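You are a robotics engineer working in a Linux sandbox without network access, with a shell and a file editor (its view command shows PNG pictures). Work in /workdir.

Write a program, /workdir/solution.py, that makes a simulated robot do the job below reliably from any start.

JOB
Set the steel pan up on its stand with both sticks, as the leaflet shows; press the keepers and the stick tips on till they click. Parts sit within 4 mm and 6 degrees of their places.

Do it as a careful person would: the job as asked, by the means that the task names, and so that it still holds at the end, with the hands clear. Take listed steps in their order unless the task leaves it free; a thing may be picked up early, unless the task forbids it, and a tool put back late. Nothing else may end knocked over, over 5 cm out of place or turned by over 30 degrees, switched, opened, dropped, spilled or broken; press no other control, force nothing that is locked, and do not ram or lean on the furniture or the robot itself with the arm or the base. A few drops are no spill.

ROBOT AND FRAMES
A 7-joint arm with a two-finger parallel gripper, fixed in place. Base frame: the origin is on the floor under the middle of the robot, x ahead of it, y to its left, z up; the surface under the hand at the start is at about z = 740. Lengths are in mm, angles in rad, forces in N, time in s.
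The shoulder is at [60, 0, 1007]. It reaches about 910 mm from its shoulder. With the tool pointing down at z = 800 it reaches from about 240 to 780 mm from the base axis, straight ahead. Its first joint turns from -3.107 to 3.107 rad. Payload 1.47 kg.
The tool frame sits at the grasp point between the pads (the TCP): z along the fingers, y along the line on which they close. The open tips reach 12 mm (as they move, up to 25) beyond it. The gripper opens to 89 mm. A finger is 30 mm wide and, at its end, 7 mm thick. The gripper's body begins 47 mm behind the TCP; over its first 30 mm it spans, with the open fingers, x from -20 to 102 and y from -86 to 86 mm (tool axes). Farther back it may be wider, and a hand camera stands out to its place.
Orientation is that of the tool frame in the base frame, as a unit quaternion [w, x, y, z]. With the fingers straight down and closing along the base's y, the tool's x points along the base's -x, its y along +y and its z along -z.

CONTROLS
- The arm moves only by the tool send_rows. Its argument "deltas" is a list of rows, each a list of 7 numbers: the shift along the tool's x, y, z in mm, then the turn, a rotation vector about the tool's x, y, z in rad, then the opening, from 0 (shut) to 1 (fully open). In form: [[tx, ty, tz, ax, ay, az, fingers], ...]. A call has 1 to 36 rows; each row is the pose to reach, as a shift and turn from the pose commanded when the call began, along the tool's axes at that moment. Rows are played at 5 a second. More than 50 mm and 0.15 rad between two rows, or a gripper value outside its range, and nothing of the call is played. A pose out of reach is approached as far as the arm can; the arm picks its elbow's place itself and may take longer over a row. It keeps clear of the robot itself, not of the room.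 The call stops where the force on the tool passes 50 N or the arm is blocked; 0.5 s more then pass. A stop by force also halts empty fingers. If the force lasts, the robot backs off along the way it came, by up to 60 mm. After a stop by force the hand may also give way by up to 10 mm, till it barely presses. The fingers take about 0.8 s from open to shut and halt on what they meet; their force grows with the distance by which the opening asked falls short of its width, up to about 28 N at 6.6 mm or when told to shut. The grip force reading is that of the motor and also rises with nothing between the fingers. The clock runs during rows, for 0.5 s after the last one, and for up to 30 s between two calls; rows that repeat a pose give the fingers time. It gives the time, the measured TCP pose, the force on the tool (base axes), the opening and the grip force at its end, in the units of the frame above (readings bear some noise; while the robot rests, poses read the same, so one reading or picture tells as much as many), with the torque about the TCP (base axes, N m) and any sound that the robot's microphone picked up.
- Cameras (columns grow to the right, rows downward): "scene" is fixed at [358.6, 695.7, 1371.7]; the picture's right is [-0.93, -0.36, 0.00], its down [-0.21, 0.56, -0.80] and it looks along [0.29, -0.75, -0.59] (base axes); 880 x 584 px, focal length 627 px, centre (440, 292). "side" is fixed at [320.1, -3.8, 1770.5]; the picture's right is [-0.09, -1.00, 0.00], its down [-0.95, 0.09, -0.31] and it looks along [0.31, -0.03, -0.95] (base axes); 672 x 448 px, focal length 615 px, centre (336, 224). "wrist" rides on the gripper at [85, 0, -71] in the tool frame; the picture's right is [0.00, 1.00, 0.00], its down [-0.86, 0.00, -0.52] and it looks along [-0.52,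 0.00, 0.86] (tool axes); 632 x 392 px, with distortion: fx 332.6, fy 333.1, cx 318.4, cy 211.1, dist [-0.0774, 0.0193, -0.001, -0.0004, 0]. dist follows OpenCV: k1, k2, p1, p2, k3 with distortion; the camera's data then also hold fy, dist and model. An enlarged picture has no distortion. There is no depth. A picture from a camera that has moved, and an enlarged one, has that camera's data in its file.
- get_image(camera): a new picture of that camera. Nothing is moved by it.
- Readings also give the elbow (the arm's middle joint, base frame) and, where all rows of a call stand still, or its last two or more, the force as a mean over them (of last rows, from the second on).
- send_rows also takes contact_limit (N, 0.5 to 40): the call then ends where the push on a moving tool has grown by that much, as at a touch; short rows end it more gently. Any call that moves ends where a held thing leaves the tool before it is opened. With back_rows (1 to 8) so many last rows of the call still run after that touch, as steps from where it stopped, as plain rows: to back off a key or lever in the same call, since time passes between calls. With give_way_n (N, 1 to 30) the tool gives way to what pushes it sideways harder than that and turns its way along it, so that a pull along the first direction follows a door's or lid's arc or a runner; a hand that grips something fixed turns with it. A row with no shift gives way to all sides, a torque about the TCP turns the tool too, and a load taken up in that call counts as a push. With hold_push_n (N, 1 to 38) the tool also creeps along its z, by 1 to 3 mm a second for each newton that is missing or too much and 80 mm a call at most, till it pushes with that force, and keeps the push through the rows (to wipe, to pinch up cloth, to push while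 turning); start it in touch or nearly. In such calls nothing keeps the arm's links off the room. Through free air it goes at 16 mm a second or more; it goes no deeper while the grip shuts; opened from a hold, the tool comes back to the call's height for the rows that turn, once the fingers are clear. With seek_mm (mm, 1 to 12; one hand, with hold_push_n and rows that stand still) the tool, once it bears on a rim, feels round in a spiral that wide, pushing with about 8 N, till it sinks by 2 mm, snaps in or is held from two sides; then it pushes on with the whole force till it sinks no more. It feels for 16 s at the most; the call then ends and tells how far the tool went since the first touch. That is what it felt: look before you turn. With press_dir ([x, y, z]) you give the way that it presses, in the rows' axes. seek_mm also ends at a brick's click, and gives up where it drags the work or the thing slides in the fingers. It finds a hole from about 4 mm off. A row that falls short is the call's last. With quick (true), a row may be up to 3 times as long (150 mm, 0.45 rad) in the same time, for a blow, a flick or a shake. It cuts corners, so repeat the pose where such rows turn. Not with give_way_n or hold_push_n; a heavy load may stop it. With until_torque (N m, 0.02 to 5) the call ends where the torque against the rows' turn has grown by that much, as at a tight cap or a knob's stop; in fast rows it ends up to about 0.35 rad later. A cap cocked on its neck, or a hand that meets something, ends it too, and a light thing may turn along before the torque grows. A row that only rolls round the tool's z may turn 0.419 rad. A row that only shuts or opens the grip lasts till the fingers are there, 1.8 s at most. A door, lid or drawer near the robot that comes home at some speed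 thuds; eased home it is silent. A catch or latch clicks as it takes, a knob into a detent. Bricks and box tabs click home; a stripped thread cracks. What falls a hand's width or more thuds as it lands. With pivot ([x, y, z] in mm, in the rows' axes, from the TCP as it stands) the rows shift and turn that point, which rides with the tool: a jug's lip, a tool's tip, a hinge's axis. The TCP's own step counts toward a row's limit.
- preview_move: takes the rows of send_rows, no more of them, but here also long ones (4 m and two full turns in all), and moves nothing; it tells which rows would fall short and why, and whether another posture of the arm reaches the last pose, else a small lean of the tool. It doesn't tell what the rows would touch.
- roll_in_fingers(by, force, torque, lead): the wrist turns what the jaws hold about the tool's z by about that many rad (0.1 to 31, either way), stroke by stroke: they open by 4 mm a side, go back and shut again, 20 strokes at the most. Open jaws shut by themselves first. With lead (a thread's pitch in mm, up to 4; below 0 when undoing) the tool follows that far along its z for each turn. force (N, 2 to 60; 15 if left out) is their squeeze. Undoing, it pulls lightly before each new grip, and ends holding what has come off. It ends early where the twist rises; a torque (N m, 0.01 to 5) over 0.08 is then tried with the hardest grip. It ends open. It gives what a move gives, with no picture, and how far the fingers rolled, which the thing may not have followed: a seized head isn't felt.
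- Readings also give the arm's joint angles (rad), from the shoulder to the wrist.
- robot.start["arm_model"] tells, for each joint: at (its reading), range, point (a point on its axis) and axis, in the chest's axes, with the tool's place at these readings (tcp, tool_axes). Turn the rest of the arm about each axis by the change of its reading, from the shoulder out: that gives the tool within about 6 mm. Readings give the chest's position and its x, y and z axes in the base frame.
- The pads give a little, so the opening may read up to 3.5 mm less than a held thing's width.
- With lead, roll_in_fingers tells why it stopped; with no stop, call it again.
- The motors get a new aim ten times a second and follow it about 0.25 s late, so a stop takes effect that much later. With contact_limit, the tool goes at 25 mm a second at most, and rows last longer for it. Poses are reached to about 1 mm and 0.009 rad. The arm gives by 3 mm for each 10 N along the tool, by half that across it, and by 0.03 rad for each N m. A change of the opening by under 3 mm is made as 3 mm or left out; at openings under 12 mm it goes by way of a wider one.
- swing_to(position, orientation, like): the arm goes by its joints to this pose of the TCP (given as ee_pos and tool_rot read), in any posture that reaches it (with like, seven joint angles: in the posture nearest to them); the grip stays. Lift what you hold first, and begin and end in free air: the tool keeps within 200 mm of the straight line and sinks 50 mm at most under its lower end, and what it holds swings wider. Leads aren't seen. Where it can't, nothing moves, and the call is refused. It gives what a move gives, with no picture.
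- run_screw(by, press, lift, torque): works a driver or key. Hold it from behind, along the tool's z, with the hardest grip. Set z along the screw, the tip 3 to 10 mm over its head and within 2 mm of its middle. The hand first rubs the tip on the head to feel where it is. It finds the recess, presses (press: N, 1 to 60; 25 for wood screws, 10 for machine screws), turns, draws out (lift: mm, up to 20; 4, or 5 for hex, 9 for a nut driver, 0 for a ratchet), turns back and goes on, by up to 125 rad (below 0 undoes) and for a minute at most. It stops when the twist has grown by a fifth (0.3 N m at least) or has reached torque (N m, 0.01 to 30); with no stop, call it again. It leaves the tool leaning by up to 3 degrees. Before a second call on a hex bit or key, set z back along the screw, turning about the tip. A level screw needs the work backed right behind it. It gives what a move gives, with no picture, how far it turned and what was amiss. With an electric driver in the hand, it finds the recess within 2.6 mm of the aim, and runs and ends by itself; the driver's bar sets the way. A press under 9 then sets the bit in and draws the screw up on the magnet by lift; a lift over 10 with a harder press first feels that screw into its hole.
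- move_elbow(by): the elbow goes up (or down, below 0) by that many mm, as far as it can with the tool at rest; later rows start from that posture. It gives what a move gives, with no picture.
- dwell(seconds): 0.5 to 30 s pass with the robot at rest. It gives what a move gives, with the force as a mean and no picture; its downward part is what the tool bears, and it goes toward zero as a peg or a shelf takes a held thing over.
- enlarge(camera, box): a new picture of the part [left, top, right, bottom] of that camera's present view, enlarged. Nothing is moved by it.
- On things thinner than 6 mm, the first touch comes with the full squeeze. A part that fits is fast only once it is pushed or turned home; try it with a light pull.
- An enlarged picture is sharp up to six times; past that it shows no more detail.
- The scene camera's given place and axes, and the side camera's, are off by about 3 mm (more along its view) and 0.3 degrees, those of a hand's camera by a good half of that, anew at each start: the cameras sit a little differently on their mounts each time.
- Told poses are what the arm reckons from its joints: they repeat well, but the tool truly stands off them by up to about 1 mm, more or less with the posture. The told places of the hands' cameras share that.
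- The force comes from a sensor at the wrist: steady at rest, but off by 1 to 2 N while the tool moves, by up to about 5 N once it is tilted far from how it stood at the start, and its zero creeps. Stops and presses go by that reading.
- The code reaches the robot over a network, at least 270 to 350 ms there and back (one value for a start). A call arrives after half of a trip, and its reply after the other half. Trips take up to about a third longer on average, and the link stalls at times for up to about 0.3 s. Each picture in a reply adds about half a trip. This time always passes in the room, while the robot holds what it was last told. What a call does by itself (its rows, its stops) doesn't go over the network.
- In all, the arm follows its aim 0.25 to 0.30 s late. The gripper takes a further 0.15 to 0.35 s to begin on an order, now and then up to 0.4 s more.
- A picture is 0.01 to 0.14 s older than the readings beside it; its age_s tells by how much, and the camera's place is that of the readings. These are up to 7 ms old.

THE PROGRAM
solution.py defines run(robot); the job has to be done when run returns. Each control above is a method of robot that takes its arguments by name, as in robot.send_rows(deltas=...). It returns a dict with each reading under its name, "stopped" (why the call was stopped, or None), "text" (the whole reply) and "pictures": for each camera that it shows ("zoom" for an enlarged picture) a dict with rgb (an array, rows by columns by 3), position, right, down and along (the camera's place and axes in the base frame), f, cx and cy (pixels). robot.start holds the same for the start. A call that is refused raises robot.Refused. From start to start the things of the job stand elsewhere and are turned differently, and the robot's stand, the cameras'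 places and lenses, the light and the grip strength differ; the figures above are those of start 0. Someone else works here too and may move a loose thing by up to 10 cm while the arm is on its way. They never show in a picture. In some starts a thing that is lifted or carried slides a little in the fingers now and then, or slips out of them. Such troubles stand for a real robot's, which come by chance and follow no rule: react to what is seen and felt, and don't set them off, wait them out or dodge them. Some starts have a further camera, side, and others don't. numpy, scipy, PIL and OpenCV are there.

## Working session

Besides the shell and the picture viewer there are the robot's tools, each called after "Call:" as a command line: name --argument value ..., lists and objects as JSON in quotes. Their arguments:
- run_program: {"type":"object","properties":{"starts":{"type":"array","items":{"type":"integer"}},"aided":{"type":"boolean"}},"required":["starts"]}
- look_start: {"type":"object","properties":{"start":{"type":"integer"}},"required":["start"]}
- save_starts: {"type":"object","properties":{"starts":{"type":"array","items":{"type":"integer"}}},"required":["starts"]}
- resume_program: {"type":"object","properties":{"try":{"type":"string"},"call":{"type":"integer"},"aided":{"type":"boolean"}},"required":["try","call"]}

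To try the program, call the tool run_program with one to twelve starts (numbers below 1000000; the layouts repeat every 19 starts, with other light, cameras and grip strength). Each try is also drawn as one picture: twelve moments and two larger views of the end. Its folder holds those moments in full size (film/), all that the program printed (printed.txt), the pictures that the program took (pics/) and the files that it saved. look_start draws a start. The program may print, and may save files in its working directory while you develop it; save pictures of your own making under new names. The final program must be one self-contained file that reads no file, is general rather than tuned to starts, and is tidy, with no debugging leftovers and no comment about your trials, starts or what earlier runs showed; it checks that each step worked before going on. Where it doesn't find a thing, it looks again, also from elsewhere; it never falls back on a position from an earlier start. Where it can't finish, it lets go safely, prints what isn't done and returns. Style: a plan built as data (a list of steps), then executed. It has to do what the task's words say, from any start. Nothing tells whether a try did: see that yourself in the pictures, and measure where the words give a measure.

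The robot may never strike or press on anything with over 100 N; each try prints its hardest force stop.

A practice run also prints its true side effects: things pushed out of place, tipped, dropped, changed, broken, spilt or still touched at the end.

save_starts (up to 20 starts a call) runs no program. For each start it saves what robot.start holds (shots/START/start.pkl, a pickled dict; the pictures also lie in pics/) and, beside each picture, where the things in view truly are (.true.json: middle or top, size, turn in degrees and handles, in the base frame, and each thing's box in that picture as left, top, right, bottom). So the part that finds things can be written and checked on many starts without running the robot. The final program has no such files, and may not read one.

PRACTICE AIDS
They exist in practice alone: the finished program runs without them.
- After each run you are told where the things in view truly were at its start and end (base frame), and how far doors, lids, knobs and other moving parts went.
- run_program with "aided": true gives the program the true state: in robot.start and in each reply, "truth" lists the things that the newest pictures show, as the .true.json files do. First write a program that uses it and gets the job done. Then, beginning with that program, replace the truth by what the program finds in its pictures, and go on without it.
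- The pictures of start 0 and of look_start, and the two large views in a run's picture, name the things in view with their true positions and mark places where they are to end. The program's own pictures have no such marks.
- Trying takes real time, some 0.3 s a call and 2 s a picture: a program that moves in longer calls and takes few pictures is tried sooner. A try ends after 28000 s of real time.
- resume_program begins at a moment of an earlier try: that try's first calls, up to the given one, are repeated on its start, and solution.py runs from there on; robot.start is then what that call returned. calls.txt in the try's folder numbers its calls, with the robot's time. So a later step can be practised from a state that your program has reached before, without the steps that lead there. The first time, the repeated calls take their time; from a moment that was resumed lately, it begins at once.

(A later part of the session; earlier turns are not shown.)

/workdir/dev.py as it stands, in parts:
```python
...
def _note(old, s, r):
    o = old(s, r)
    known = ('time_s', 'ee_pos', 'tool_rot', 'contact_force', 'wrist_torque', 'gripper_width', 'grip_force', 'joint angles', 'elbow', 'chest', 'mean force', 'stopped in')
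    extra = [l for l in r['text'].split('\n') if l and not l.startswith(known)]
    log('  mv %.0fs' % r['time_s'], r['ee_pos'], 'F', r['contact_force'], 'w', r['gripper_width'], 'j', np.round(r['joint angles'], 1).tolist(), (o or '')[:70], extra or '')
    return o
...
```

```bash
cd /workdir && sed -i "s/'mean force', 'stopped in')/'mean force', 'stopped in', 'joints allow')/" dev.py; sed -E 's/"joints allow[^"]*",? ?//; s/ j \[[^]]*\]//; s/the force on the tool changed.*aske//' runs/010_start0/log.txt | tail -n +76 | grep -v -E "route|cpu" | awk '!/mv/ || /stop|\[.[a-zA-Z]/ || /F \[[^]]*[1-9][0-9]?\./' | cut -c1-220
```

```text
  see [18] fork post NO [0. 0. 0.] [-0. -0. -0.] sup 0.00 col -1.00 at [594.   68.9 758.4]
  see [19] brace OK [ 0.2 -0.2 -1.9] [-0.  -0.6 -0.3] sup 0.95 col 0.97 at [608.2 -42.9 934.1]
  see [19] plinth OK [ 0.1 -0.2 -0. ] [ 0.  0. -0.] sup 1.00 col 0.89 at [608.3 -42.6 739. ]
  see [19] fork post OK [0.  0.  0.1] [-0.  0.  0.] sup 1.00 col 0.84 at [ 622.1 -153.1  758.5]
  see [19] fork post NO [0. 0. 0.] [0. 0. 0.] sup 0.00 col -1.00 at [593.8  68.8 758.5]
  see [20] brace OK [ 0.4 -0.1 -0.4] [ 0.  -0.3  0.2] sup 1.00 col 0.97 at [607.5 -42.6 933.6]
  see [20] plinth OK [ 0.2 -0.6 -0.1] [0.  0.  0.1] sup 1.00 col 0.88 at [607.7 -42.9 738.9]
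  see [20] fork post OK [-0.   0.   0.1] [-0.1 -0.1 -0.1] sup 1.00 col 0.86 at [ 621.7 -153.3  758.5]
  see [20] fork post NO [-0. -0. -0.] [ 0.  0. -0.] sup 0.00 col -1.00 at [593.1  68.4 758.4]
  mv 134s [610.6, -68.1, 823.1] F [-0.4, -0.3, 1.4] w 24.0 stopped in row 10: the force on the tool changed by as much as was ask []
  see [21] brace OK [-0.4 -0.2  2.5] [ 0.  -0.2  0.1] sup 0.99 col 0.99 at [607.1 -42.8 791.8]
  chose at [ 596. -332.  825.] roll -59 tilt 0 over 0.0
  see [22] pan OK [-2.3 -0.8 -0.8] [ 0. -0.  0.] sup 0.97 col 0.97 at [ 685.  -354.3  739.3]
  see [23] pan OK [ 0.2  0.4 -0.2] [-0.  -0.   0.2] sup 0.94 col 0.96 at [ 685.2 -353.9  739. ]
  mv 155s [593.7, -332.9, 861.2] F [0.1, 0.7, -4.9] w 3.2  []
  mv 161s [598.5, -137.0, 945.5] F [-0.4, 0.2, -4.6] w 3.2  []
  see [24] pan OK [-0.3  1.8 -0.9] [0.1 0.5 0.8] sup 0.99 col 0.95 at [607.1 -44.  860. ]
  see [24] plinth OK [-1.2  0.9 -0.2] [-0.   0.   0.3] sup 0.95 col 0.77 at [608.5 -41.7 738.7]
  see [24] fork post OK [ 0.1 -0.1  0.4] [ 0.5  0.  -0. ] sup 0.89 col 0.79 at [ 622.9 -152.1  758.7]
  see [24] fork post NO [-0.  0.  0.] [-0.  0.  0.] sup 0.00 col -1.00 at [593.4  69.6 758.3]
  mv 164s [599.0, -134.7, 937.3] F [0.5, 0.8, -4.9] w 3.2  []
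  see [25] pan OK [-0.8 -1.5 -0.4] [-0.2  0.3 -0.3] sup 0.98 col 0.97 at [607.9 -41.9 851.7]
  see [25] plinth OK [ 0.2  0.7 -0.1] [-0.   0.  -0.3] sup 0.95 col 0.78 at [609.3 -41.7 738.6]
  see [25] fork post OK [0.1 0.  0.1] [ 0.2 -0.1  0. ] sup 0.98 col 0.79 at [ 623.2 -152.4  758.6]
  see [25] fork post NO [0. 0. 0.] [-0. -0. -0.] sup 0.00 col -1.00 at [594.7  69.6 758.2]
  mv 166s [599.4, -135.8, 937.0] F [-0.3, 0.3, -4.5] w 3.2  []
  see [26] pan OK [ 0.1  0.3 -0.3] [0.2 0.1 0.1] sup 0.99 col 0.98 at [608.5 -42.1 852. ]
  see [26] plinth OK [ 0.2 -0.1 -0.1] [-0.   0.   0.1] sup 0.92 col 0.80 at [609.2 -42.  738.6]
  see [26] fork post OK [0.1 0.  0.1] [-0.  -0.1 -0. ] sup 0.95 col 0.81 at [ 623.3 -152.7  758.7]
  see [26] fork post NO [0. 0. 0.] [ 0. -0. -0.] sup 0.00 col -1.00 at [594.5  69.4 758.1]
  mv 168s [598.9, -135.3, 936.9] F [0.2, 0.2, -4.6] w 3.2  []
  see [27] pan OK [-0.3 -0.3  0.2] [-0.1  0.  -0.1] sup 0.99 col 0.96 at [608.3 -41.5 852.5]
  see [27] plinth OK [-0.   0.1 -0.1] [-0.   0.  -0.1] sup 0.95 col 0.80 at [609.3 -41.9 738.5]
  see [27] fork post OK [0.1 0.  0. ] [ 0. -0.  0.] sup 0.98 col 0.81 at [ 623.3 -152.7  758.6]
  see [27] fork post NO [-0.  0.  0.] [0. 0. 0.] sup 0.00 col -1.00 at [594.7  69.4 758.1]
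  mv 171s [598.8, -135.1, 936.0] F [-0.1, -0.2, -4.4] w 3.2  []
  mv 174s [599.3, -135.1, 921.4] F [-0.4, -0.2, -3.1] w 3.2  []
  mv 176s [599.2, -135.8, 919.0] F [-0.3, 0.3, -5.1] w 3.2 stopped in row 4:  []
  see [28] pan NO [-0.9 -1.4 -2.9] [ 1.3 -0.   0.5] sup 0.51 col -1.00 at [608.  -40.8 836.7]
  chose at [512. 307. 767.] roll 74 tilt 0 over 0.0
  see [29] keeper OK [ 2.7  1.7 -0.2] [-0.   0.   0.4] sup 1.00 col 0.97 at [509.7 309.  739.7]
  see [30] keeper OK [ 0.   0.3 -0.4] [-0.  0.  0.] sup 1.00 col 0.98 at [509.4 308.9 739.3]
  see [31] keeper OK [-0.8  0.  -0.2] [-0.  -2.3 -0. ] sup 0.94 col 0.96 at [ 623.2 -151.7  942.7]
  see [31] plinth OK [ 0.4 -1.1 -0. ] [ 0.   0.  -0.1] sup 0.84 col 0.66 at [608.3 -42.4 738.5]
  see [31] fork post OK [0.  0.1 0.1] [-0.4 -0.   0.1] sup 0.94 col 0.93 at [ 622.4 -153.3  758.7]
  see [32] keeper OK [ 0.7 -0.   0.1] [-0.  -0.3 -0. ] sup 0.94 col 0.86 at [ 622.5 -154.3  934.1]
  see [32] plinth OK [ 0.5 -0.2  0. ] [-0.  -0.   0.1] sup 0.91 col 0.67 at [608.1 -43.  738.5]
  see [32] fork post OK [-0.   0.   0.1] [-0.  -0.2 -0.1] sup 0.84 col 0.93 at [ 622.3 -153.8  758.8]
  see [33] keeper OK [-0.3 -0.   0.4] [-0. -0.  0.] sup 1.00 col 0.87 at [ 622.2 -153.1  934.7]
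  see [33] plinth OK [-0.3  0.1  0. ] [-0. -0.  0.] sup 0.75 col 0.67 at [608.1 -42.6 738.5]
  see [33] fork post OK [0.  0.  0.1] [0. 0. 0.] sup 0.84 col 0.94 at [ 622.4 -153.5  758.9]
  mv 216s [622.8, -155.3, 942.8] F [0.0, 0.1, 1.2] w 32.6  []
  mv 218s [623.0, -155.2, 942.7] F [-0.2, 0.1, 1.5] w 32.6 stopped in row 9:  []
  mv 222s [626.3, -155.7, 931.1] F [-5.6, 0.6, 33.0] w 32.6  ['heard: snap']
  see [34] keeper NO [-0.7 -0.2  2.1] [ 0.1 -0.1  0.1] sup 0.16 col -1.00 at [ 626.2 -154.2  903.9]
  chose at [642. 357. 767.] roll 71 tilt 0 over 0.0
  see [35] keeper OK [ 2.2  1.5 -0.2] [-0.   0.  -0.1] sup 1.00 col 0.98 at [640.2 358.7 739.7]
  see [36] keeper OK [-0.3 -0.2 -0.4] [ 0.   0.  -0.1] sup 1.00 col 0.98 at [640.5 358.4 739.3]
  mv 245s [641.1, 358.1, 767.8] F [-0.7, 0.1, 2.0] w 32.6  []
  see [37] keeper OK [-0.4 -0.4 -1.4] [ 0.2 -2.3  0.1] sup 1.00 col 0.99 at [593.4  69.4 941.5]
  see [37] plinth OK [-0.  -0.2  0. ] [ 0.  -0.  -0.1] sup 1.00 col 0.50 at [607.9 -42.7 738.5]
  see [37] fork post OK [-0.1  0.1  0.1] [-0.3 -0.2  0.1] sup 0.89 col 0.83 at [593.5  68.8 758.1]
  see [38] keeper OK [0.3 0.2 0.2] [-0.1 -0.6 -0. ] sup 0.96 col 0.98 at [593.9  68.5 935.4]
  see [38] plinth OK [-0.  -0.1  0. ] [-0.  -0.  -0.1] sup 1.00 col 0.55 at [607.8 -42.6 738.5]
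  see [38] fork post OK [-0.   0.1  0. ] [-0.1 -0.1  0.1] sup 1.00 col 0.67 at [593.6  68.9 758.2]
  see [39] keeper OK [-0.2 -0.1  0.1] [0.1 0.1 0. ] sup 0.96 col 0.98 at [594.5  70.1 934.3]
  see [39] plinth OK [-0.  -0.2  0. ] [-0. -0. -0.] sup 1.00 col 0.55 at [607.6 -42.6 738.5]
  see [39] fork post OK [0.  0.1 0. ] [-0.  -0.   0.1] sup 1.00 col 0.67 at [593.4  68.9 758.2]
  mv 265s [594.1, 66.8, 944.0] F [0.2, 0.4, 2.1] w 32.6  []
  mv 268s [594.0, 66.4, 944.1] F [0.1, 0.4, 2.9] w 32.6 stopped in row 8:  []
  mv 272s [598.1, 68.2, 930.1] F [-4.1, -0.5, 30.8] w 32.6  ['heard: snap']
  see [40] keeper NO [0.1 0.  0.1] [-0.  0. -0.] sup 0.12 col -1.00 at [597.5  69.8 901.5]
  chose at [728. 172. 877.] roll -9 tilt 0 over 0.0
  see [41] stick OK [ 0. -0.  0.] [ 0.1 -0.1  0. ] sup 0.88 col 0.80 at [728.4 172.2 752. ]
  see [42] stick OK [-0.   0.3 -0. ] [ 0.1  0.1 -0. ] sup 0.93 col 0.83 at [728.3 172.5 752. ]
  see [43] stick OK [-0.5  0.2 -0.3] [-0.3 -0.8 -0. ] sup 1.00 col 0.90 at [ 588.  -194.3  807.4]
  see [43] plinth OK [-0.7  1.5 -0.1] [0.  0.  0.3] sup 0.97 col 0.58 at [608.9 -41.8 738.4]
  see [44] stick OK [-0.1 -0.1 -0.3] [ 0.3 -0.4  0. ] sup 1.00 col 0.89 at [ 589.2 -192.5  796.6]
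  see [44] plinth OK [-0.2  0.   0. ] [ 0.  -0.  -0.1] sup 0.95 col 0.67 at [608.9 -41.6 738.4]
  see [45] stick OK [-0.2 -0.2 -0.2] [-0.  -0.4  0. ] sup 1.00 col 0.86 at [ 590.  -193.1  797.9]
  see [45] plinth OK [-0.   0.2  0. ] [ 0. -0.  0.] sup 0.99 col 0.65 at [609.1 -41.5 738.5]
  mv 314s [594.3, -191.6, 886.1] F [-0.5, 0.0, 0.8] w 9.9 stopped in row 9:  []
  see [46] stick OK [-0.  -0.2 -0.2] [-0.1 -0.   0. ] sup 0.96 col 0.76 at [ 590.6 -192.8  760.1]
  chose at [722. 227. 877.] roll 1 tilt 0 over 0.0
  mv 324s [712.1, 224.7, 972.7] F [-0.4, 0.1, -0.1] w 27.5  ['out of reach, approached as far as the arm can: row 14 (row 14: the arm is stretched; short by 9.0 mm and 0.0 rad)', ]
  see [47] stick OK [-0.1  0.3  0. ] [ 0.1 -0.1 -0. ] sup 0.90 col 0.69 at [722.8 227.3 752. ]
  see [48] stick OK [ 0.1  0.2 -0. ] [ 0.1  0.1 -0. ] sup 0.98 col 0.85 at [722.8 227.5 751.9]
  see [49] stick OK [-0.9 -0.   0.1] [ 0.1 -0.5 -0. ] sup 1.00 col 0.92 at [552.1 101.4 805.4]
  see [49] plinth OK [0.5 0.1 0.1] [-0.   0.  -0.1] sup 0.95 col 0.65 at [609.3 -42.  738.5]
  see [50] stick OK [-0.2  0.  -0.2] [ 0.  -0.2 -0. ] sup 1.00 col 0.89 at [552.7  99.2 797.8]
  see [50] plinth OK [ 0.2 -0.   0. ] [ 0.  0. -0.] sup 1.00 col 0.70 at [609.3 -42.2 738.6]
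  mv 350s [555.3, 100.0, 885.3] F [0.2, 0.4, 0.4] w 9.9 stopped in row 9:  []
  mv 351s [554.9, 99.9, 885.6] F [-0.2, 0.2, 1.8] w 15.7  []
  see [51] stick OK [ 0.1 -0.6 -0.5] [ 0.3  0.1 -0. ] sup 1.00 col 0.87 at [552.   99.6 760. ]
  chose at [593. 231. 768.] roll 7 tilt 0 over 0.0
  see [52] stick tip OK [-0.6  1.2  0. ] [-0. -0. -0.] sup 1.00 col 0.95 at [592.  231.9 740. ]
  see [53] stick tip OK [ 0.1 -0.2 -0. ] [ 0. -0. -0.] sup 1.00 col 0.95 at [592.2 231.8 740. ]
  TROUBLE in pick the fingers closed to 13.4 mm on the stick tip
  TROUBLE in perform the fingers closed to 13.4 mm on the stick tip
```

View /workdir/runs/010_start0/film.png

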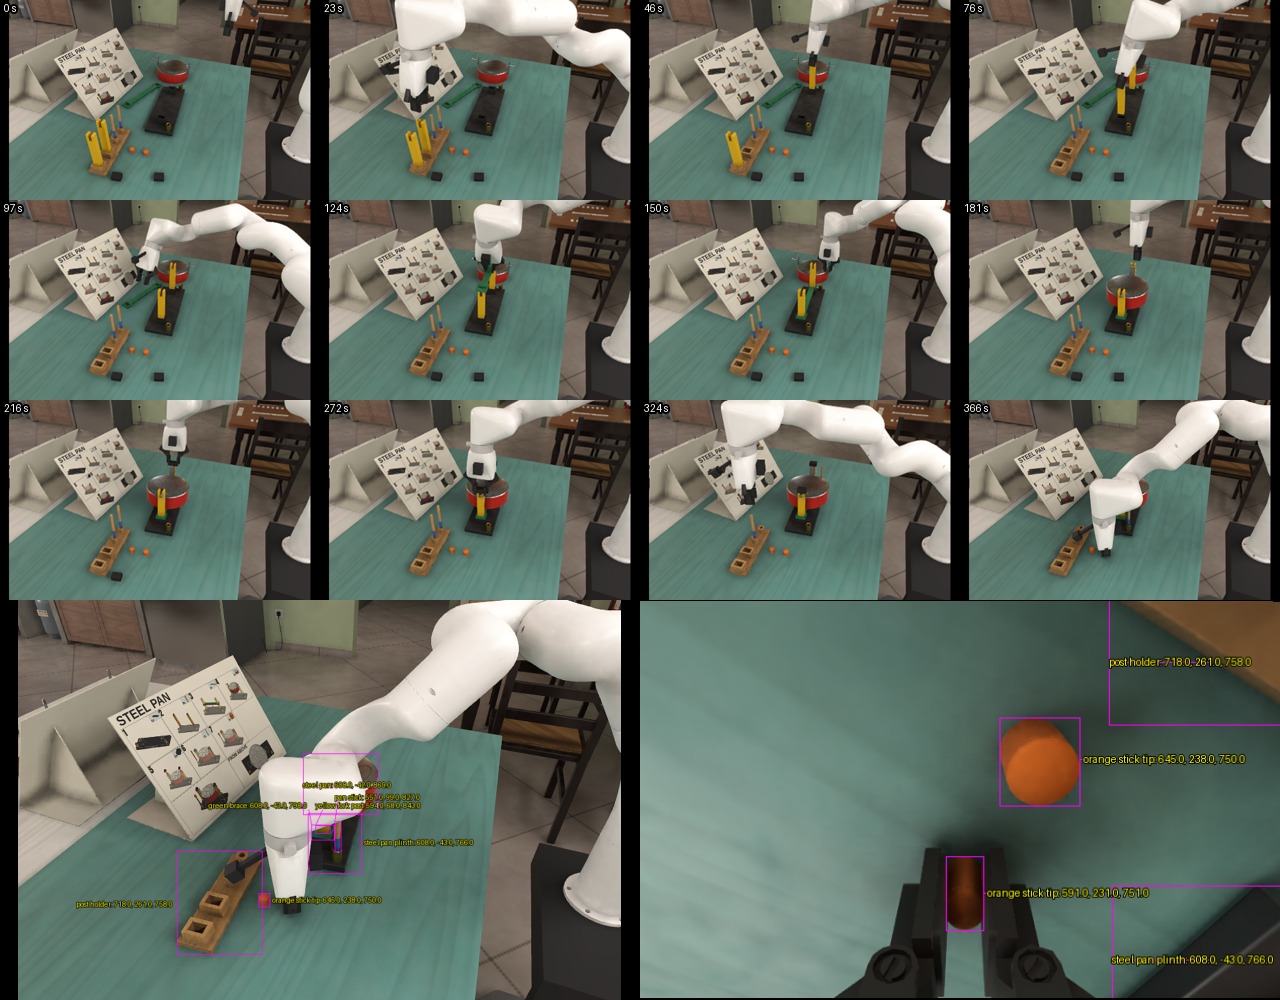

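```bash
cd /workdir && ls && cat build.sh && cat src/10_geom.py src/20_fit.py
```

```text
base.py
build.sh
core.py
dbg.py
dev.py
m_fing.py
m_pan.py
m_plinth.py
m_rest.py
mont.py
pics
reach.py
runs
shots
solution.py
src
start0
surv.py
t_det.py
t_plan.py
tri.py
v
cd /workdir; cat src/*.py > core.py
if [ "$1" = final ]; then cp core.py solution.py; else cat core.py dev.py $1 > solution.py; fi
(cd /tmp && python3 -c "import sys; sys.path.insert(0,'/workdir'); sys.dont_write_bytecode=True; import solution")
from dataclasses import dataclass
from functools import cached_property

import cv2
import numpy as np
from scipy.ndimage import gaussian_filter1d, maximum_filter1d
from scipy.spatial.transform import Rotation

DEG = np.pi / 180
UP = np.array([0.0, 0.0, 1.0])
inv = np.linalg.inv


# ---------------------------------------------------------------- poses (4 x 4, mm)

def shift(x=0.0, y=0.0, z=0.0):
    T = np.eye(4)
    T[:3, 3] = x, y, z
    return T


def turn(x=0.0, y=0.0, z=0.0):
    T = np.eye(4)
    T[:3, :3] = Rotation.from_rotvec([x, y, z]).as_matrix()
    return T


def twist(v):
    """The pose given by a shift and a rotation vector."""
    return shift(*v[:3]) @ turn(*v[3:6])


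def untwist(T):
    return np.r_[T[:3, 3], Rotation.from_matrix(T[:3, :3]).as_rotvec()]


def apply(T, points):
    return np.asarray(points, float) @ T[:3, :3].T + T[:3, 3]


def heading(T):
    return np.arctan2(T[1, 0], T[0, 0])


def wrap(angle, period=2 * np.pi):
    return (angle + period / 2) % period - period / 2


def hand(head=0.0, tilt=0.0):
    """Fingers down, the camera towards the heading, then tilted to point that way."""
    return turn(z=head) @ turn(y=-tilt) @ turn(x=np.pi)


# ---------------------------------------------------------------- shapes

class Solid:
    """A body swept through rings (half x, half y, z), square or round, as a mesh."""

    def __init__(self, rings, sides=4, at=np.eye(4), corner=0.0):
        if corner:
            a = (np.arange(4)[:, None] + np.linspace(0.01, 0.99, 5)).ravel() * np.pi / 2
            arc, radius = np.c_[np.cos(a), np.sin(a)], corner / np.array(rings[1][:2])
            unit, sides = np.sign(arc) * (1 - radius) + arc * radius, len(a)
        elif sides == 4:
            unit = np.array([[1, 1], [-1, 1], [-1, -1], [1, -1]], float)
        else:
            a = np.arange(sides) * 2 * np.pi / sides
            unit = np.c_[np.cos(a), np.sin(a)]
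        rings = np.array(rings, float)
        local = np.concatenate([np.c_[unit * r[:2], np.full(sides, r[2])] for r in rings])
        self.points = apply(at, local)
        self.at = at
        self.low, self.high = local.min(0), local.max(0)
        i = np.arange((len(rings) - 1) * sides)
        nxt = i - i % sides + (i + 1) % sides
        self.quads = np.c_[i, nxt, nxt + sides, i + sides]
        closed = np.allclose(rings[0], rings[-1])
        first = 0 if closed else sides
        self.edges = np.r_[np.c_[i, nxt, i, (i - sides) % len(i)][first:], np.c_[nxt, nxt + sides, i, nxt]]


def block(hx, hy, z0, z1, bevel=0.0, sides=4, at=np.eye(4), corner=0.0):
    top = [(hx, hy, z1 - bevel), (hx - bevel, hy - bevel, z1)] if bevel else [(hx, hy, z1)]
    return Solid([(0, 0, z0), (hx, hy, z0), *top, (0, 0, z1)], sides, at, corner)


def sleeve(outer, inner, z0, z1, mouth, sides=4, at=np.eye(4)):
    """A wall round a hole whose upper rim is bevelled by mouth."""
    flare = (inner[0] + mouth, inner[1] + mouth)
    return Solid([(*outer, z0), (*outer, z1), (*flare, z1), (*inner, z1 - mouth), (*inner, z0), (*outer, z0)],
                 sides, at)


class Shape:
    """Some solids taken as one rigid thing."""

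    def __init__(self, *solids):
        self.solids = solids
        v0 = np.cumsum([0] + [len(s.points) for s in solids])
        f0 = np.cumsum([0] + [len(s.quads) for s in solids])
        self.points = P = np.concatenate([s.points for s in solids])
        self.quads = Q = np.concatenate([s.quads + v for s, v in zip(solids, v0)])
        edges = np.concatenate([s.edges + [v, v, f, f] for s, v, f in zip(solids, v0, f0)])
        normals = np.cross(P[Q[:, 2]] - P[Q[:, 0]], P[Q[:, 3]] - P[Q[:, 1]])
        self.normals = normals / np.linalg.norm(normals, axis=1, keepdims=True)
        self.edges = edges
        self.crease = np.sum(self.normals[edges[:, 2]] * self.normals[edges[:, 3]], 1) < np.cos(32 * DEG)
        self.triangles = np.r_[Q[:, :3], Q[:, [0, 2, 3]]]

    @cached_property
    def skin(self):
        """Points all over the surface, and the same points a little inside it."""
        spacing = np.clip(np.ptp(self.points, axis=0).max() / 12, 3, 7)
        points, normals = [], []
        for (a, b, c, d), normal in zip(self.points[self.quads], self.normals):
            counts = [int(max(np.linalg.norm(p), np.linalg.norm(q)) / spacing) + 2
                      for p, q in ((b - a, c - d), (d - a, c - b))]
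            u, v = [g.reshape(-1, 1) for g in np.meshgrid(*[np.linspace(0, 1, n) for n in counts])]
            points.append((a + (b - a) * u) * (1 - v) + (d + (c - d) * u) * v)
            normals.append(np.tile(normal, (len(u), 1)))
        points, normals = np.concatenate(points), np.concatenate(normals)
        keep = np.unique(np.floor(points / spacing * 1.3), axis=0, return_index=True)[1]
        return points[keep], points[keep] - 1.5 * normals[keep]

    def hides(self, T, points):
        """Which of the points lie behind this shape; T and the points are in a camera's frame."""
        A, B, C = apply(T, self.points)[self.triangles].transpose(1, 0, 2)
        duals = np.stack([np.cross(B, C), np.cross(C, A), np.cross(A, B)])
        volume = np.sum(A * duals[0], 1)
        facing = volume < -1e-3
        weights = (duals[:, facing] / volume[facing, None]) @ points.T
        nearer = weights.sum(0) > 1 + 0.6 / np.linalg.norm(points, axis=1)
        return ((weights.min(0) >= 0) & nearer).any(0)


# ---------------------------------------------------------------- pictures

TINTS = {"table": (0.0, 0.0), "grey": (0.32, 0.02), "wood": (0.57, -0.36), "yellow": (0.57, -1.0),
         "green": (-0.33, -0.3), "orange": (0.95, -0.68), "red": (1.25, -0.05), "blue": (-0.4, 0.45)}
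COLOURS = [*TINTS, "black", "unseen"]


def codes(colours):
    return [COLOURS.index(colour) for colour in colours]


class View:
    """A picture with its camera's pose and lens."""

    def __init__(self, picture):
        self.rgb = np.asarray(picture["rgb"], np.float32)
        self.size = np.array(self.rgb.shape[1::-1])
        self.pose = shift(*picture["position"])
        axes = np.c_[picture["right"], picture["down"], picture["along"]]
        self.pose[:3, :3] = Rotation.from_matrix(axes).as_matrix()
        self.focal = np.array([picture["f"], picture.get("fy", picture["f"])], float)
        self.centre = np.array([picture["cx"], picture["cy"]], float) - 0.5
        self.dist = np.array(picture.get("dist", np.zeros(5)), float)
        self.covers = []

    def pixels(self, points):
        """Where points given in the camera's frame show."""
        x, y = np.clip(points[:, :2] / np.maximum(points[:, 2:], 1.0), -3, 3).T
        k1, k2, p1, p2, k3 = self.dist
        r = x * x + y * y
        gain = 1 + r * (k1 + r * (k2 + r * k3))
        bent = np.c_[x * gain + 2 * p1 * x * y + p2 * (r + 2 * x * x), y * gain + 2 * p2 * x * y + p1 * (r + 2 * y * y)]
        return bent * self.focal + self.centre

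    def project(self, points):
        return self.pixels(apply(inv(self.pose), np.atleast_2d(points)))

    def on_plane(self, pixels, z):
        """The points at height z that show at these pixels."""
        flat = (np.atleast_2d(pixels) - self.centre) / self.focal
        flat = cv2.undistortPoints(flat[:, None].astype(float), np.eye(3), self.dist)[:, 0]
        rays = np.c_[flat, np.ones(len(flat))] @ self.pose[:3, :3].T
        return self.pose[:3, 3] + rays * ((z - self.pose[2, 3]) / np.minimum(rays[:, 2:], -1e-3))

    def inside(self, pixels, margin=0):
        return ((pixels >= margin) & (pixels <= self.size - 1 - margin)).all(1)

    @cached_property
    def labels(self):
        """The colour of each pixel, judged against the table's so that the light doesn't matter."""
        light = np.log(cv2.blur(self.rgb, (3, 3)) + 6)
        tint = np.dstack([light[..., 0] - light[..., 1], light[..., 2] - light[..., 1], light.max(2)])
        teal = (tint[..., 0] < -0.14) & (tint[..., 1] > -0.28)
        tint -= np.median(tint[teal], 0) if teal.any() else 0
        labels = np.argmin([np.hypot(tint[..., 0] - a, tint[..., 1] - b) for a, b in TINTS.values()], 0)
        labels[(labels == COLOURS.index("grey")) & (tint[..., 2] < -0.35)] = COLOURS.index("black")
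        for shape, T in self.covers:
            labels[self.mask(shape, T, 3)] = COLOURS.index("unseen")
        return labels

    def mask(self, shape, T, grow):
        """The pixels that a shape covers; T is its pose in the camera's frame."""
        mask = np.zeros(self.rgb.shape[:2], np.uint8)
        for quad in self.pixels(apply(T, shape.points))[shape.quads]:
            cv2.fillConvexPoly(mask, np.rint(quad).astype(np.int32), 1)
        return cv2.dilate(mask, np.ones((2 * grow + 1,) * 2, np.uint8)) > 0

    def labels_at(self, points, labels=None):
        pixels = np.rint(self.project(points)).astype(int)
        seen = self.inside(pixels)
        found = np.full(len(pixels), COLOURS.index("unseen"))
        found[seen] = (self.labels if labels is None else labels)[pixels[seen, 1], pixels[seen, 0]]
        return found


# ---------------------------------------------------------------- fitting shapes to the edges in pictures

class Trace:
    """The visible edges of a shape in one view, cut into pieces, and the picture's edges across each piece."""

    def __init__(self, view, shape, T, reach, others=()):
        self.view = view
        points = apply(T, shape.points)
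        front = np.sum((shape.normals @ T[:3, :3].T) * points[shape.quads[:, 0]], 1) < 0
        a, b = front[shape.edges[:, 2]], front[shape.edges[:, 3]]
        drawn = (a != b) | (a & shape.crease)
        ends, outline = shape.edges[drawn, :2], (a != b)[drawn]
        pixels = view.pixels(points)
        length = np.linalg.norm(pixels[ends[:, 1]] - pixels[ends[:, 0]], axis=1)
        count = np.where(length > 1.5, np.clip(np.ceil(length / 12), 1, 80), 0).astype(int)
        edge = np.repeat(np.arange(len(ends)), count)
        share = (np.arange(len(edge)) - np.repeat(np.cumsum(count) - count, count) + 0.5) / count[edge]
        start, run = points[ends[edge, 0]], points[ends[edge, 1]] - points[ends[edge, 0]]
        middle = start + run * share[:, None]
        at = view.pixels(middle)
        seen = view.inside(at, 4) & (middle[:, 2] > 20)
        for cover, place in [(shape, T), *view.covers, *others]:
            seen[seen] = ~cover.hides(place, middle[seen])
        edge, middle, self.at = edge[seen], middle[seen], at[seen]
        along = view.pixels(middle + run[seen] * 0.5 / count[edge, None]) - self.at
        half = np.linalg.norm(along, axis=1)
        self.across = np.c_[along[:, 1], -along[:, 0]] / np.maximum(half, 1e-6)[:, None]
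        self.weight = np.minimum(half / 6, 1)
        self.outline = outline[edge]
        self.points = apply(inv(T), middle)
        self.ends, self.share = ends[edge], share[seen]
        self.scale = view.focal[0] / middle[:, 2]
        self.span = int(np.clip(reach * np.median(self.scale), 4, 60)) + 3 if len(edge) else 4
        self.steps = np.arange(-self.span, self.span + 1.0)
        self.peaks = np.zeros((len(edge), len(self.steps)))
        self.places = self.peaks + self.steps
        if len(edge):
            self.scan(along)

    def scan(self, along):
        """Find how strong the picture's edges are across each piece, and where they lie to a part of a pixel."""
        grid = self.at[:, None] + self.steps[:, None] * self.across[:, None]
        lines = [(grid + along[:, None] * t).astype(np.float32) for t in np.linspace(-0.8, 0.8, 7)]
        colour = np.mean([cv2.remap(self.view.rgb, line, None, cv2.INTER_LINEAR, borderMode=cv2.BORDER_REPLICATE)
                          for line in lines], 0)
        slope = gaussian_filter1d(np.sqrt(colour + 8), 0.8, axis=1, order=1, mode="nearest")
        slope = np.linalg.norm(slope, axis=2)
        before, after = np.roll(slope, 1, 1), np.roll(slope, -1, 1)
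        peak = (slope > before) & (slope >= after)
        peak[:, [0, -1]] = False
        self.places += peak * 0.5 * (before - after) / np.minimum(before - 2 * slope + after, -1e-9)
        self.peaks = peak * slope ** 2 / (slope ** 2 + 0.25 ** 2)

    def offsets(self, T):
        return np.sum((self.view.pixels(apply(T, self.points)) - self.at) * self.across, 1)


def solve(traces, slopes, x, sigma, search):
    """The change of the parameters x that lays the traces best on the pictures' edges."""
    span = max(t.span for t in traces)

    def stack(name):
        return np.concatenate([np.pad(getattr(t, name), [(0, 0), (span - t.span,) * 2]) for t in traces])

    peaks, places = stack("peaks"), stack("places")
    weight = np.concatenate([t.weight for t in traces])
    scale = np.concatenate([t.scale for t in traces])
    J = slopes * sigma
    rows = np.arange(len(J))[:, None]
    fine = np.maximum(0.7, 0.2 * scale)[:, None]

    def pull(step, width):
        miss = places - (J @ step)[:, None]
        belief = peaks * np.exp(-0.5 * (miss / width) ** 2)
        total = belief.sum(1)
        return (belief * places).sum(1) / (total + 1e-9), belief.max(1), total / (total + 0.15)

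    def refine(step, widths):
        for width in widths:
            target, _, trust = pull(step, fine * width)
            w = weight * trust / (2 * fine[:, 0] * width) ** 2
            step = np.linalg.solve((J.T * w) @ J + np.eye(len(x)), (J.T * w) @ target - x / sigma)
        return step

    def merit(step):
        return weight @ pull(step, fine * 1.3)[1] - 0.5 * np.sum((step + x / sigma) ** 2)

    steps = [refine(np.zeros(len(x)), (2, 1.4, 1, 1))]
    if search:
        blur = max(1.0, span / 12)
        table = gaussian_filter1d(maximum_filter1d(peaks, int(2 * blur) | 1, axis=1), blur, axis=1)
        table[:, [0, -1]] = 0
        draws = np.random.default_rng(0).normal(size=(len(x), 3000)) * np.linspace(0.2, 1.2, 3000)
        score = weight @ table[rows, np.clip(np.rint(J @ draws).astype(int) + span, 0, 2 * span)]
        steps += [refine(draws[:, k], (4, 3, 2, 1.4, 1, 1)) for k in np.argsort(-score)[:6]]
    step = max(steps, key=merit)
    return step * sigma, pull(step, fine * 2)[1]


def align(items, place, sigma, reach, rounds=3):
    """Fit parameters of spread sigma; place(x) gives the pose of each (view, shape, others) in its camera's frame.

    Returns the parameters, the share of the outlines that the pictures bear out, and how much outline was seen."""
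    sigma = np.asarray(sigma, float)
    x = np.zeros(len(sigma))
    for k in range(rounds):
        traces = [Trace(view, shape, T, reach if k == 0 else reach / 3, others)
                  for (view, shape, others), T in zip(items, place(x))]
        weight = np.concatenate([t.weight * t.outline for t in traces])
        if weight.sum() < 2:
            return x, 0.0, 0.0
        slopes = np.array([np.concatenate([t.offsets(T) for t, T in zip(traces, place(x + d))]) / d.sum()
                           for d in np.diag(sigma * 0.02)]).T
        step, support = solve(traces, slopes, x, sigma, k == 0)
        x = x + step
    return x, weight @ (support > 0.3) / weight.sum(), weight.sum()
```

```bash
cd /workdir && cat src/30_parts.py src/40_arm.py
```

```text
# ---------------------------------------------------------------- the parts (origin: middle of the underside)

def rod(radius, z0, z1, bevel=0.0, at=np.eye(4)):
    return block(radius, radius, z0, z1, bevel, 20, at)


SOCKETS = [shift(112, 0, 20), shift(-112, 0, 20)]
HOLDERS = [shift(148, -38, 20), shift(-148, -38, 20)]
HALVES = [turn(), turn(z=np.pi)]
POST_HEIGHT, STICK_HEIGHT, PIN_HEIGHT, SLOT_FLOOR = 166.0, 135.0, 86.0, 140.0

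PLINTH = Shape(block(164.85, 57.7, 0, 19.2),
               *[sleeve((14, 19), (8.35, 13.35), 0, 32, 1.5, at=T) for T in SOCKETS],
               *[sleeve((10.4, 10.4), (5.4, 5.4), 0, 30, 1.6, 20, T) for T in HOLDERS])
RACK = Shape(block(110, 32, 0, 12))
POST = Shape(Solid([(0, 0, 0), (6.8, 11.8, 0), (8, 13, 1.2), (8, 13, SLOT_FLOOR), (0, 0, SLOT_FLOOR)]),
             *[Solid([(0, 0, SLOT_FLOOR), (8, 4.25, SLOT_FLOOR), (8, 4.25, 163.5), (6.7, 1.9, POST_HEIGHT),
                      (0, 0, POST_HEIGHT)], at=shift(y=y)) for y in (-8.75, 8.75)])
BRACE = Shape(block(96, 11.9, 0, 11.6), *[sleeve((16, 20), (8.8, 13.75), 0, 12, 1.5, at=T @ shift(112)) for T in HALVES])
DRUM = Solid([(0, 0, 0), (90, 90, 0), (90, 90, 54.7), (90.9, 90.9, 55), (90.9, 90.9, 56), (89, 89, 58.3), (0, 0, 43)], 48)
PIN = [(0, 0, 92.7), (3.5, 3.5, 92.7), (3.5, 3.5, 123), (5.2, 5.2, 123), (6.7, 6.7, 124.5), (6.7, 6.7, 127), (0, 0, 127)]
PAN = Shape(DRUM, *[block(1.2, 12, 56, 102, at=T @ shift(91.5)) for T in HALVES],
            *[Solid(PIN, 12, T @ shift(z=PIN_HEIGHT) @ turn(y=np.pi / 2)) for T in HALVES])
KEEPER = Shape(block(11.4, 16.4, 0, 16.8))
STICK = Shape(Solid([(0, 0, 0), (3.8, 3.8, 0), (5, 5, 1.2), (5, 5, 133.8), (3.8, 3.8, STICK_HEIGHT),
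                     (0, 0, STICK_HEIGHT)], 20))
TIP = Shape(Solid([(0, 0, 0), (9.5, 9.5, 0), (9.5, 9.5, 17.3), (7.1, 7.1, 19.7), (0, 0, 21)], 20))


def tip_depth(opening):
    """How far the fingers reach beyond the TCP."""
    return np.sqrt(55 ** 2 - (opening / 2 - 9) ** 2) - 29.85


def fingers(opening):
    solids = []
    for half in HALVES:
        at = half @ shift(0, opening / 2, tip_depth(opening)) @ turn(x=-np.pi / 2)
        solids += [block(14.7, 18.7, 0, 2, at=at @ shift(y=19.2), corner=2.75),
                   block(16, 19.5, 2, 7, at=at @ shift(y=19.5), corner=2.8),
                   block(7.5, 20, 7, 14, at=at @ shift(y=30.6))]
    return Shape(*solids)


def knuckles(opening):
    return [block(14, opening / 2 + 23, -24, tip_depth(opening) - 38), block(14, min(86, opening / 2 + 48), -55, -24)]


HAND_BODY = [block(25, 54, -77, -47), block(38, 55, -150, -77), block(45, 45, -290, -150),
             block(12, 22, -125, -77, at=shift(-50)), block(34, 20, -104, -62, at=shift(74))]


@dataclass(eq=False)
class Kind:
    """A sort of thing: its looks, and the ways to hold it."""
    name: str
    shape: Shape
    colours: tuple
    turns: list                  # turns about its upright that leave it the same
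    width: float = 0.0           # between the pads
    grips: list = ()             # tool poses in its own frame
    mark: tuple = ()             # points and their colours, which tell how it is turned


ALL_ROUND = [turn(z=a * DEG) for a in range(0, 360, 15)]
METAL = ("grey", "black", "wood", "red")
PLINTH_KIND = Kind("plinth", PLINTH, ("black",), HALVES,
                   mark=(np.concatenate([s.points[20:60] for s in PLINTH.solids[3:]]), ("wood", "yellow", "orange")))
RACK_KIND = Kind("rack", RACK, ("wood", "yellow", "blue"), HALVES)
POST_KIND = Kind("fork post", POST, ("yellow",), HALVES, 16,
                 [shift(z=148) @ hand(np.pi / 2, tilt * DEG) @ shift(z=-6) for tilt in range(0, 50, 7)])
BRACE_KIND = Kind("brace", BRACE, ("green",), HALVES, 24, [shift(25, 0, 30.5) @ hand(0, 27 * DEG)])
PAN_KIND = Kind("pan", PAN, METAL, HALVES, 2.4, [shift(-91.5, 20.7, 84.8) @ hand(-np.pi / 2)],
                (np.array([[x * side, 0, PIN_HEIGHT] for x in range(98, 127, 2) for side in (1, -1)]), METAL))
KEEPER_KIND = Kind("keeper", KEEPER, ("black",), HALVES, 33, [shift(z=27.5) @ hand()])
STICK_KIND = Kind("stick", STICK, ("wood", "blue"), ALL_ROUND, 10,
                  [shift(z=119) @ hand(0, tilt * DEG) @ shift(z=-6) for tilt in (0, 8, 16, 24)])
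TIP_KIND = Kind("stick tip", TIP, ("orange",), ALL_ROUND, 19, [shift(z=28) @ hand()])


@dataclass(eq=False)
class Thing:
    kind: Kind
    pose: np.ndarray
    seat: np.ndarray = None      # its place on the plinth, once it is mounted


# ---------------------------------------------------------------- the arm

class Trouble(Exception):
    """A step did not go as planned."""


FULL_OPENING = 89.0
SHOULDER = np.array([60.0, 0.0, 1007.0])
POSTURE = [0, 0, 0, 1.7, 0, 1.4, 0]


def between(A, B, share):
    step = untwist(inv(A) @ B)
    return A @ twist(step * share)


def divide(poses, step, angle=0.13):
    """Poses along the straight lines through these, at most a step apart; the first one is left out."""
    out = []
    for A, B in zip(poses, poses[1:]):
        move = untwist(inv(A) @ B)
        count = int(np.ceil(max(np.linalg.norm(move[:3]) / step, np.linalg.norm(move[3:]) / angle, 1)))
        out += [A @ twist(move * k / count) for k in range(1, count + 1)]
    return out


class Arm:
    """The robot's controls in terms of poses in the base frame, and its newest readings."""

    def __init__(self, robot):
        self.robot = robot
        self.heard = ""
        self.note(robot.start)
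        self.opening = self.width

    def note(self, reply):
        w, x, y, z = reply["tool_rot"]
        self.pose = shift(*reply["ee_pos"]) @ turn(*Rotation.from_quat([x, y, z, w]).as_rotvec())
        self.width = reply["gripper_width"]
        self.force = np.array(reply.get("mean force", reply["contact_force"]), float)
        self.joints = np.array(reply["joint angles"], float)
        self.heard += reply["text"]
        return reply["stopped"]

    def play(self, poses, **options):
        """Go through the poses, a row each; returns why the arm stopped early, if it did."""
        for first in range(0, len(poses), 36):
            rows = [[*untwist(inv(self.pose) @ T).tolist(), self.opening / FULL_OPENING] for T in poses[first:first + 36]]
            stopped = self.note(self.robot.send_rows(deltas=rows, **options))
            if stopped:
                return stopped
        return None

    def move(self, *poses, step=40.0, **options):
        return self.play(divide([self.pose, *poses], step), **options)

    def grip(self, opening):
        self.opening = opening
        self.play([self.pose] * 2)

    def swing(self, T, like=POSTURE):
        x, y, z, w = Rotation.from_matrix(T[:3, :3]).as_quat()
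        return self.note(self.robot.swing_to(position=T[:3, 3].tolist(), orientation=[w, x, y, z], like=list(like)))
```

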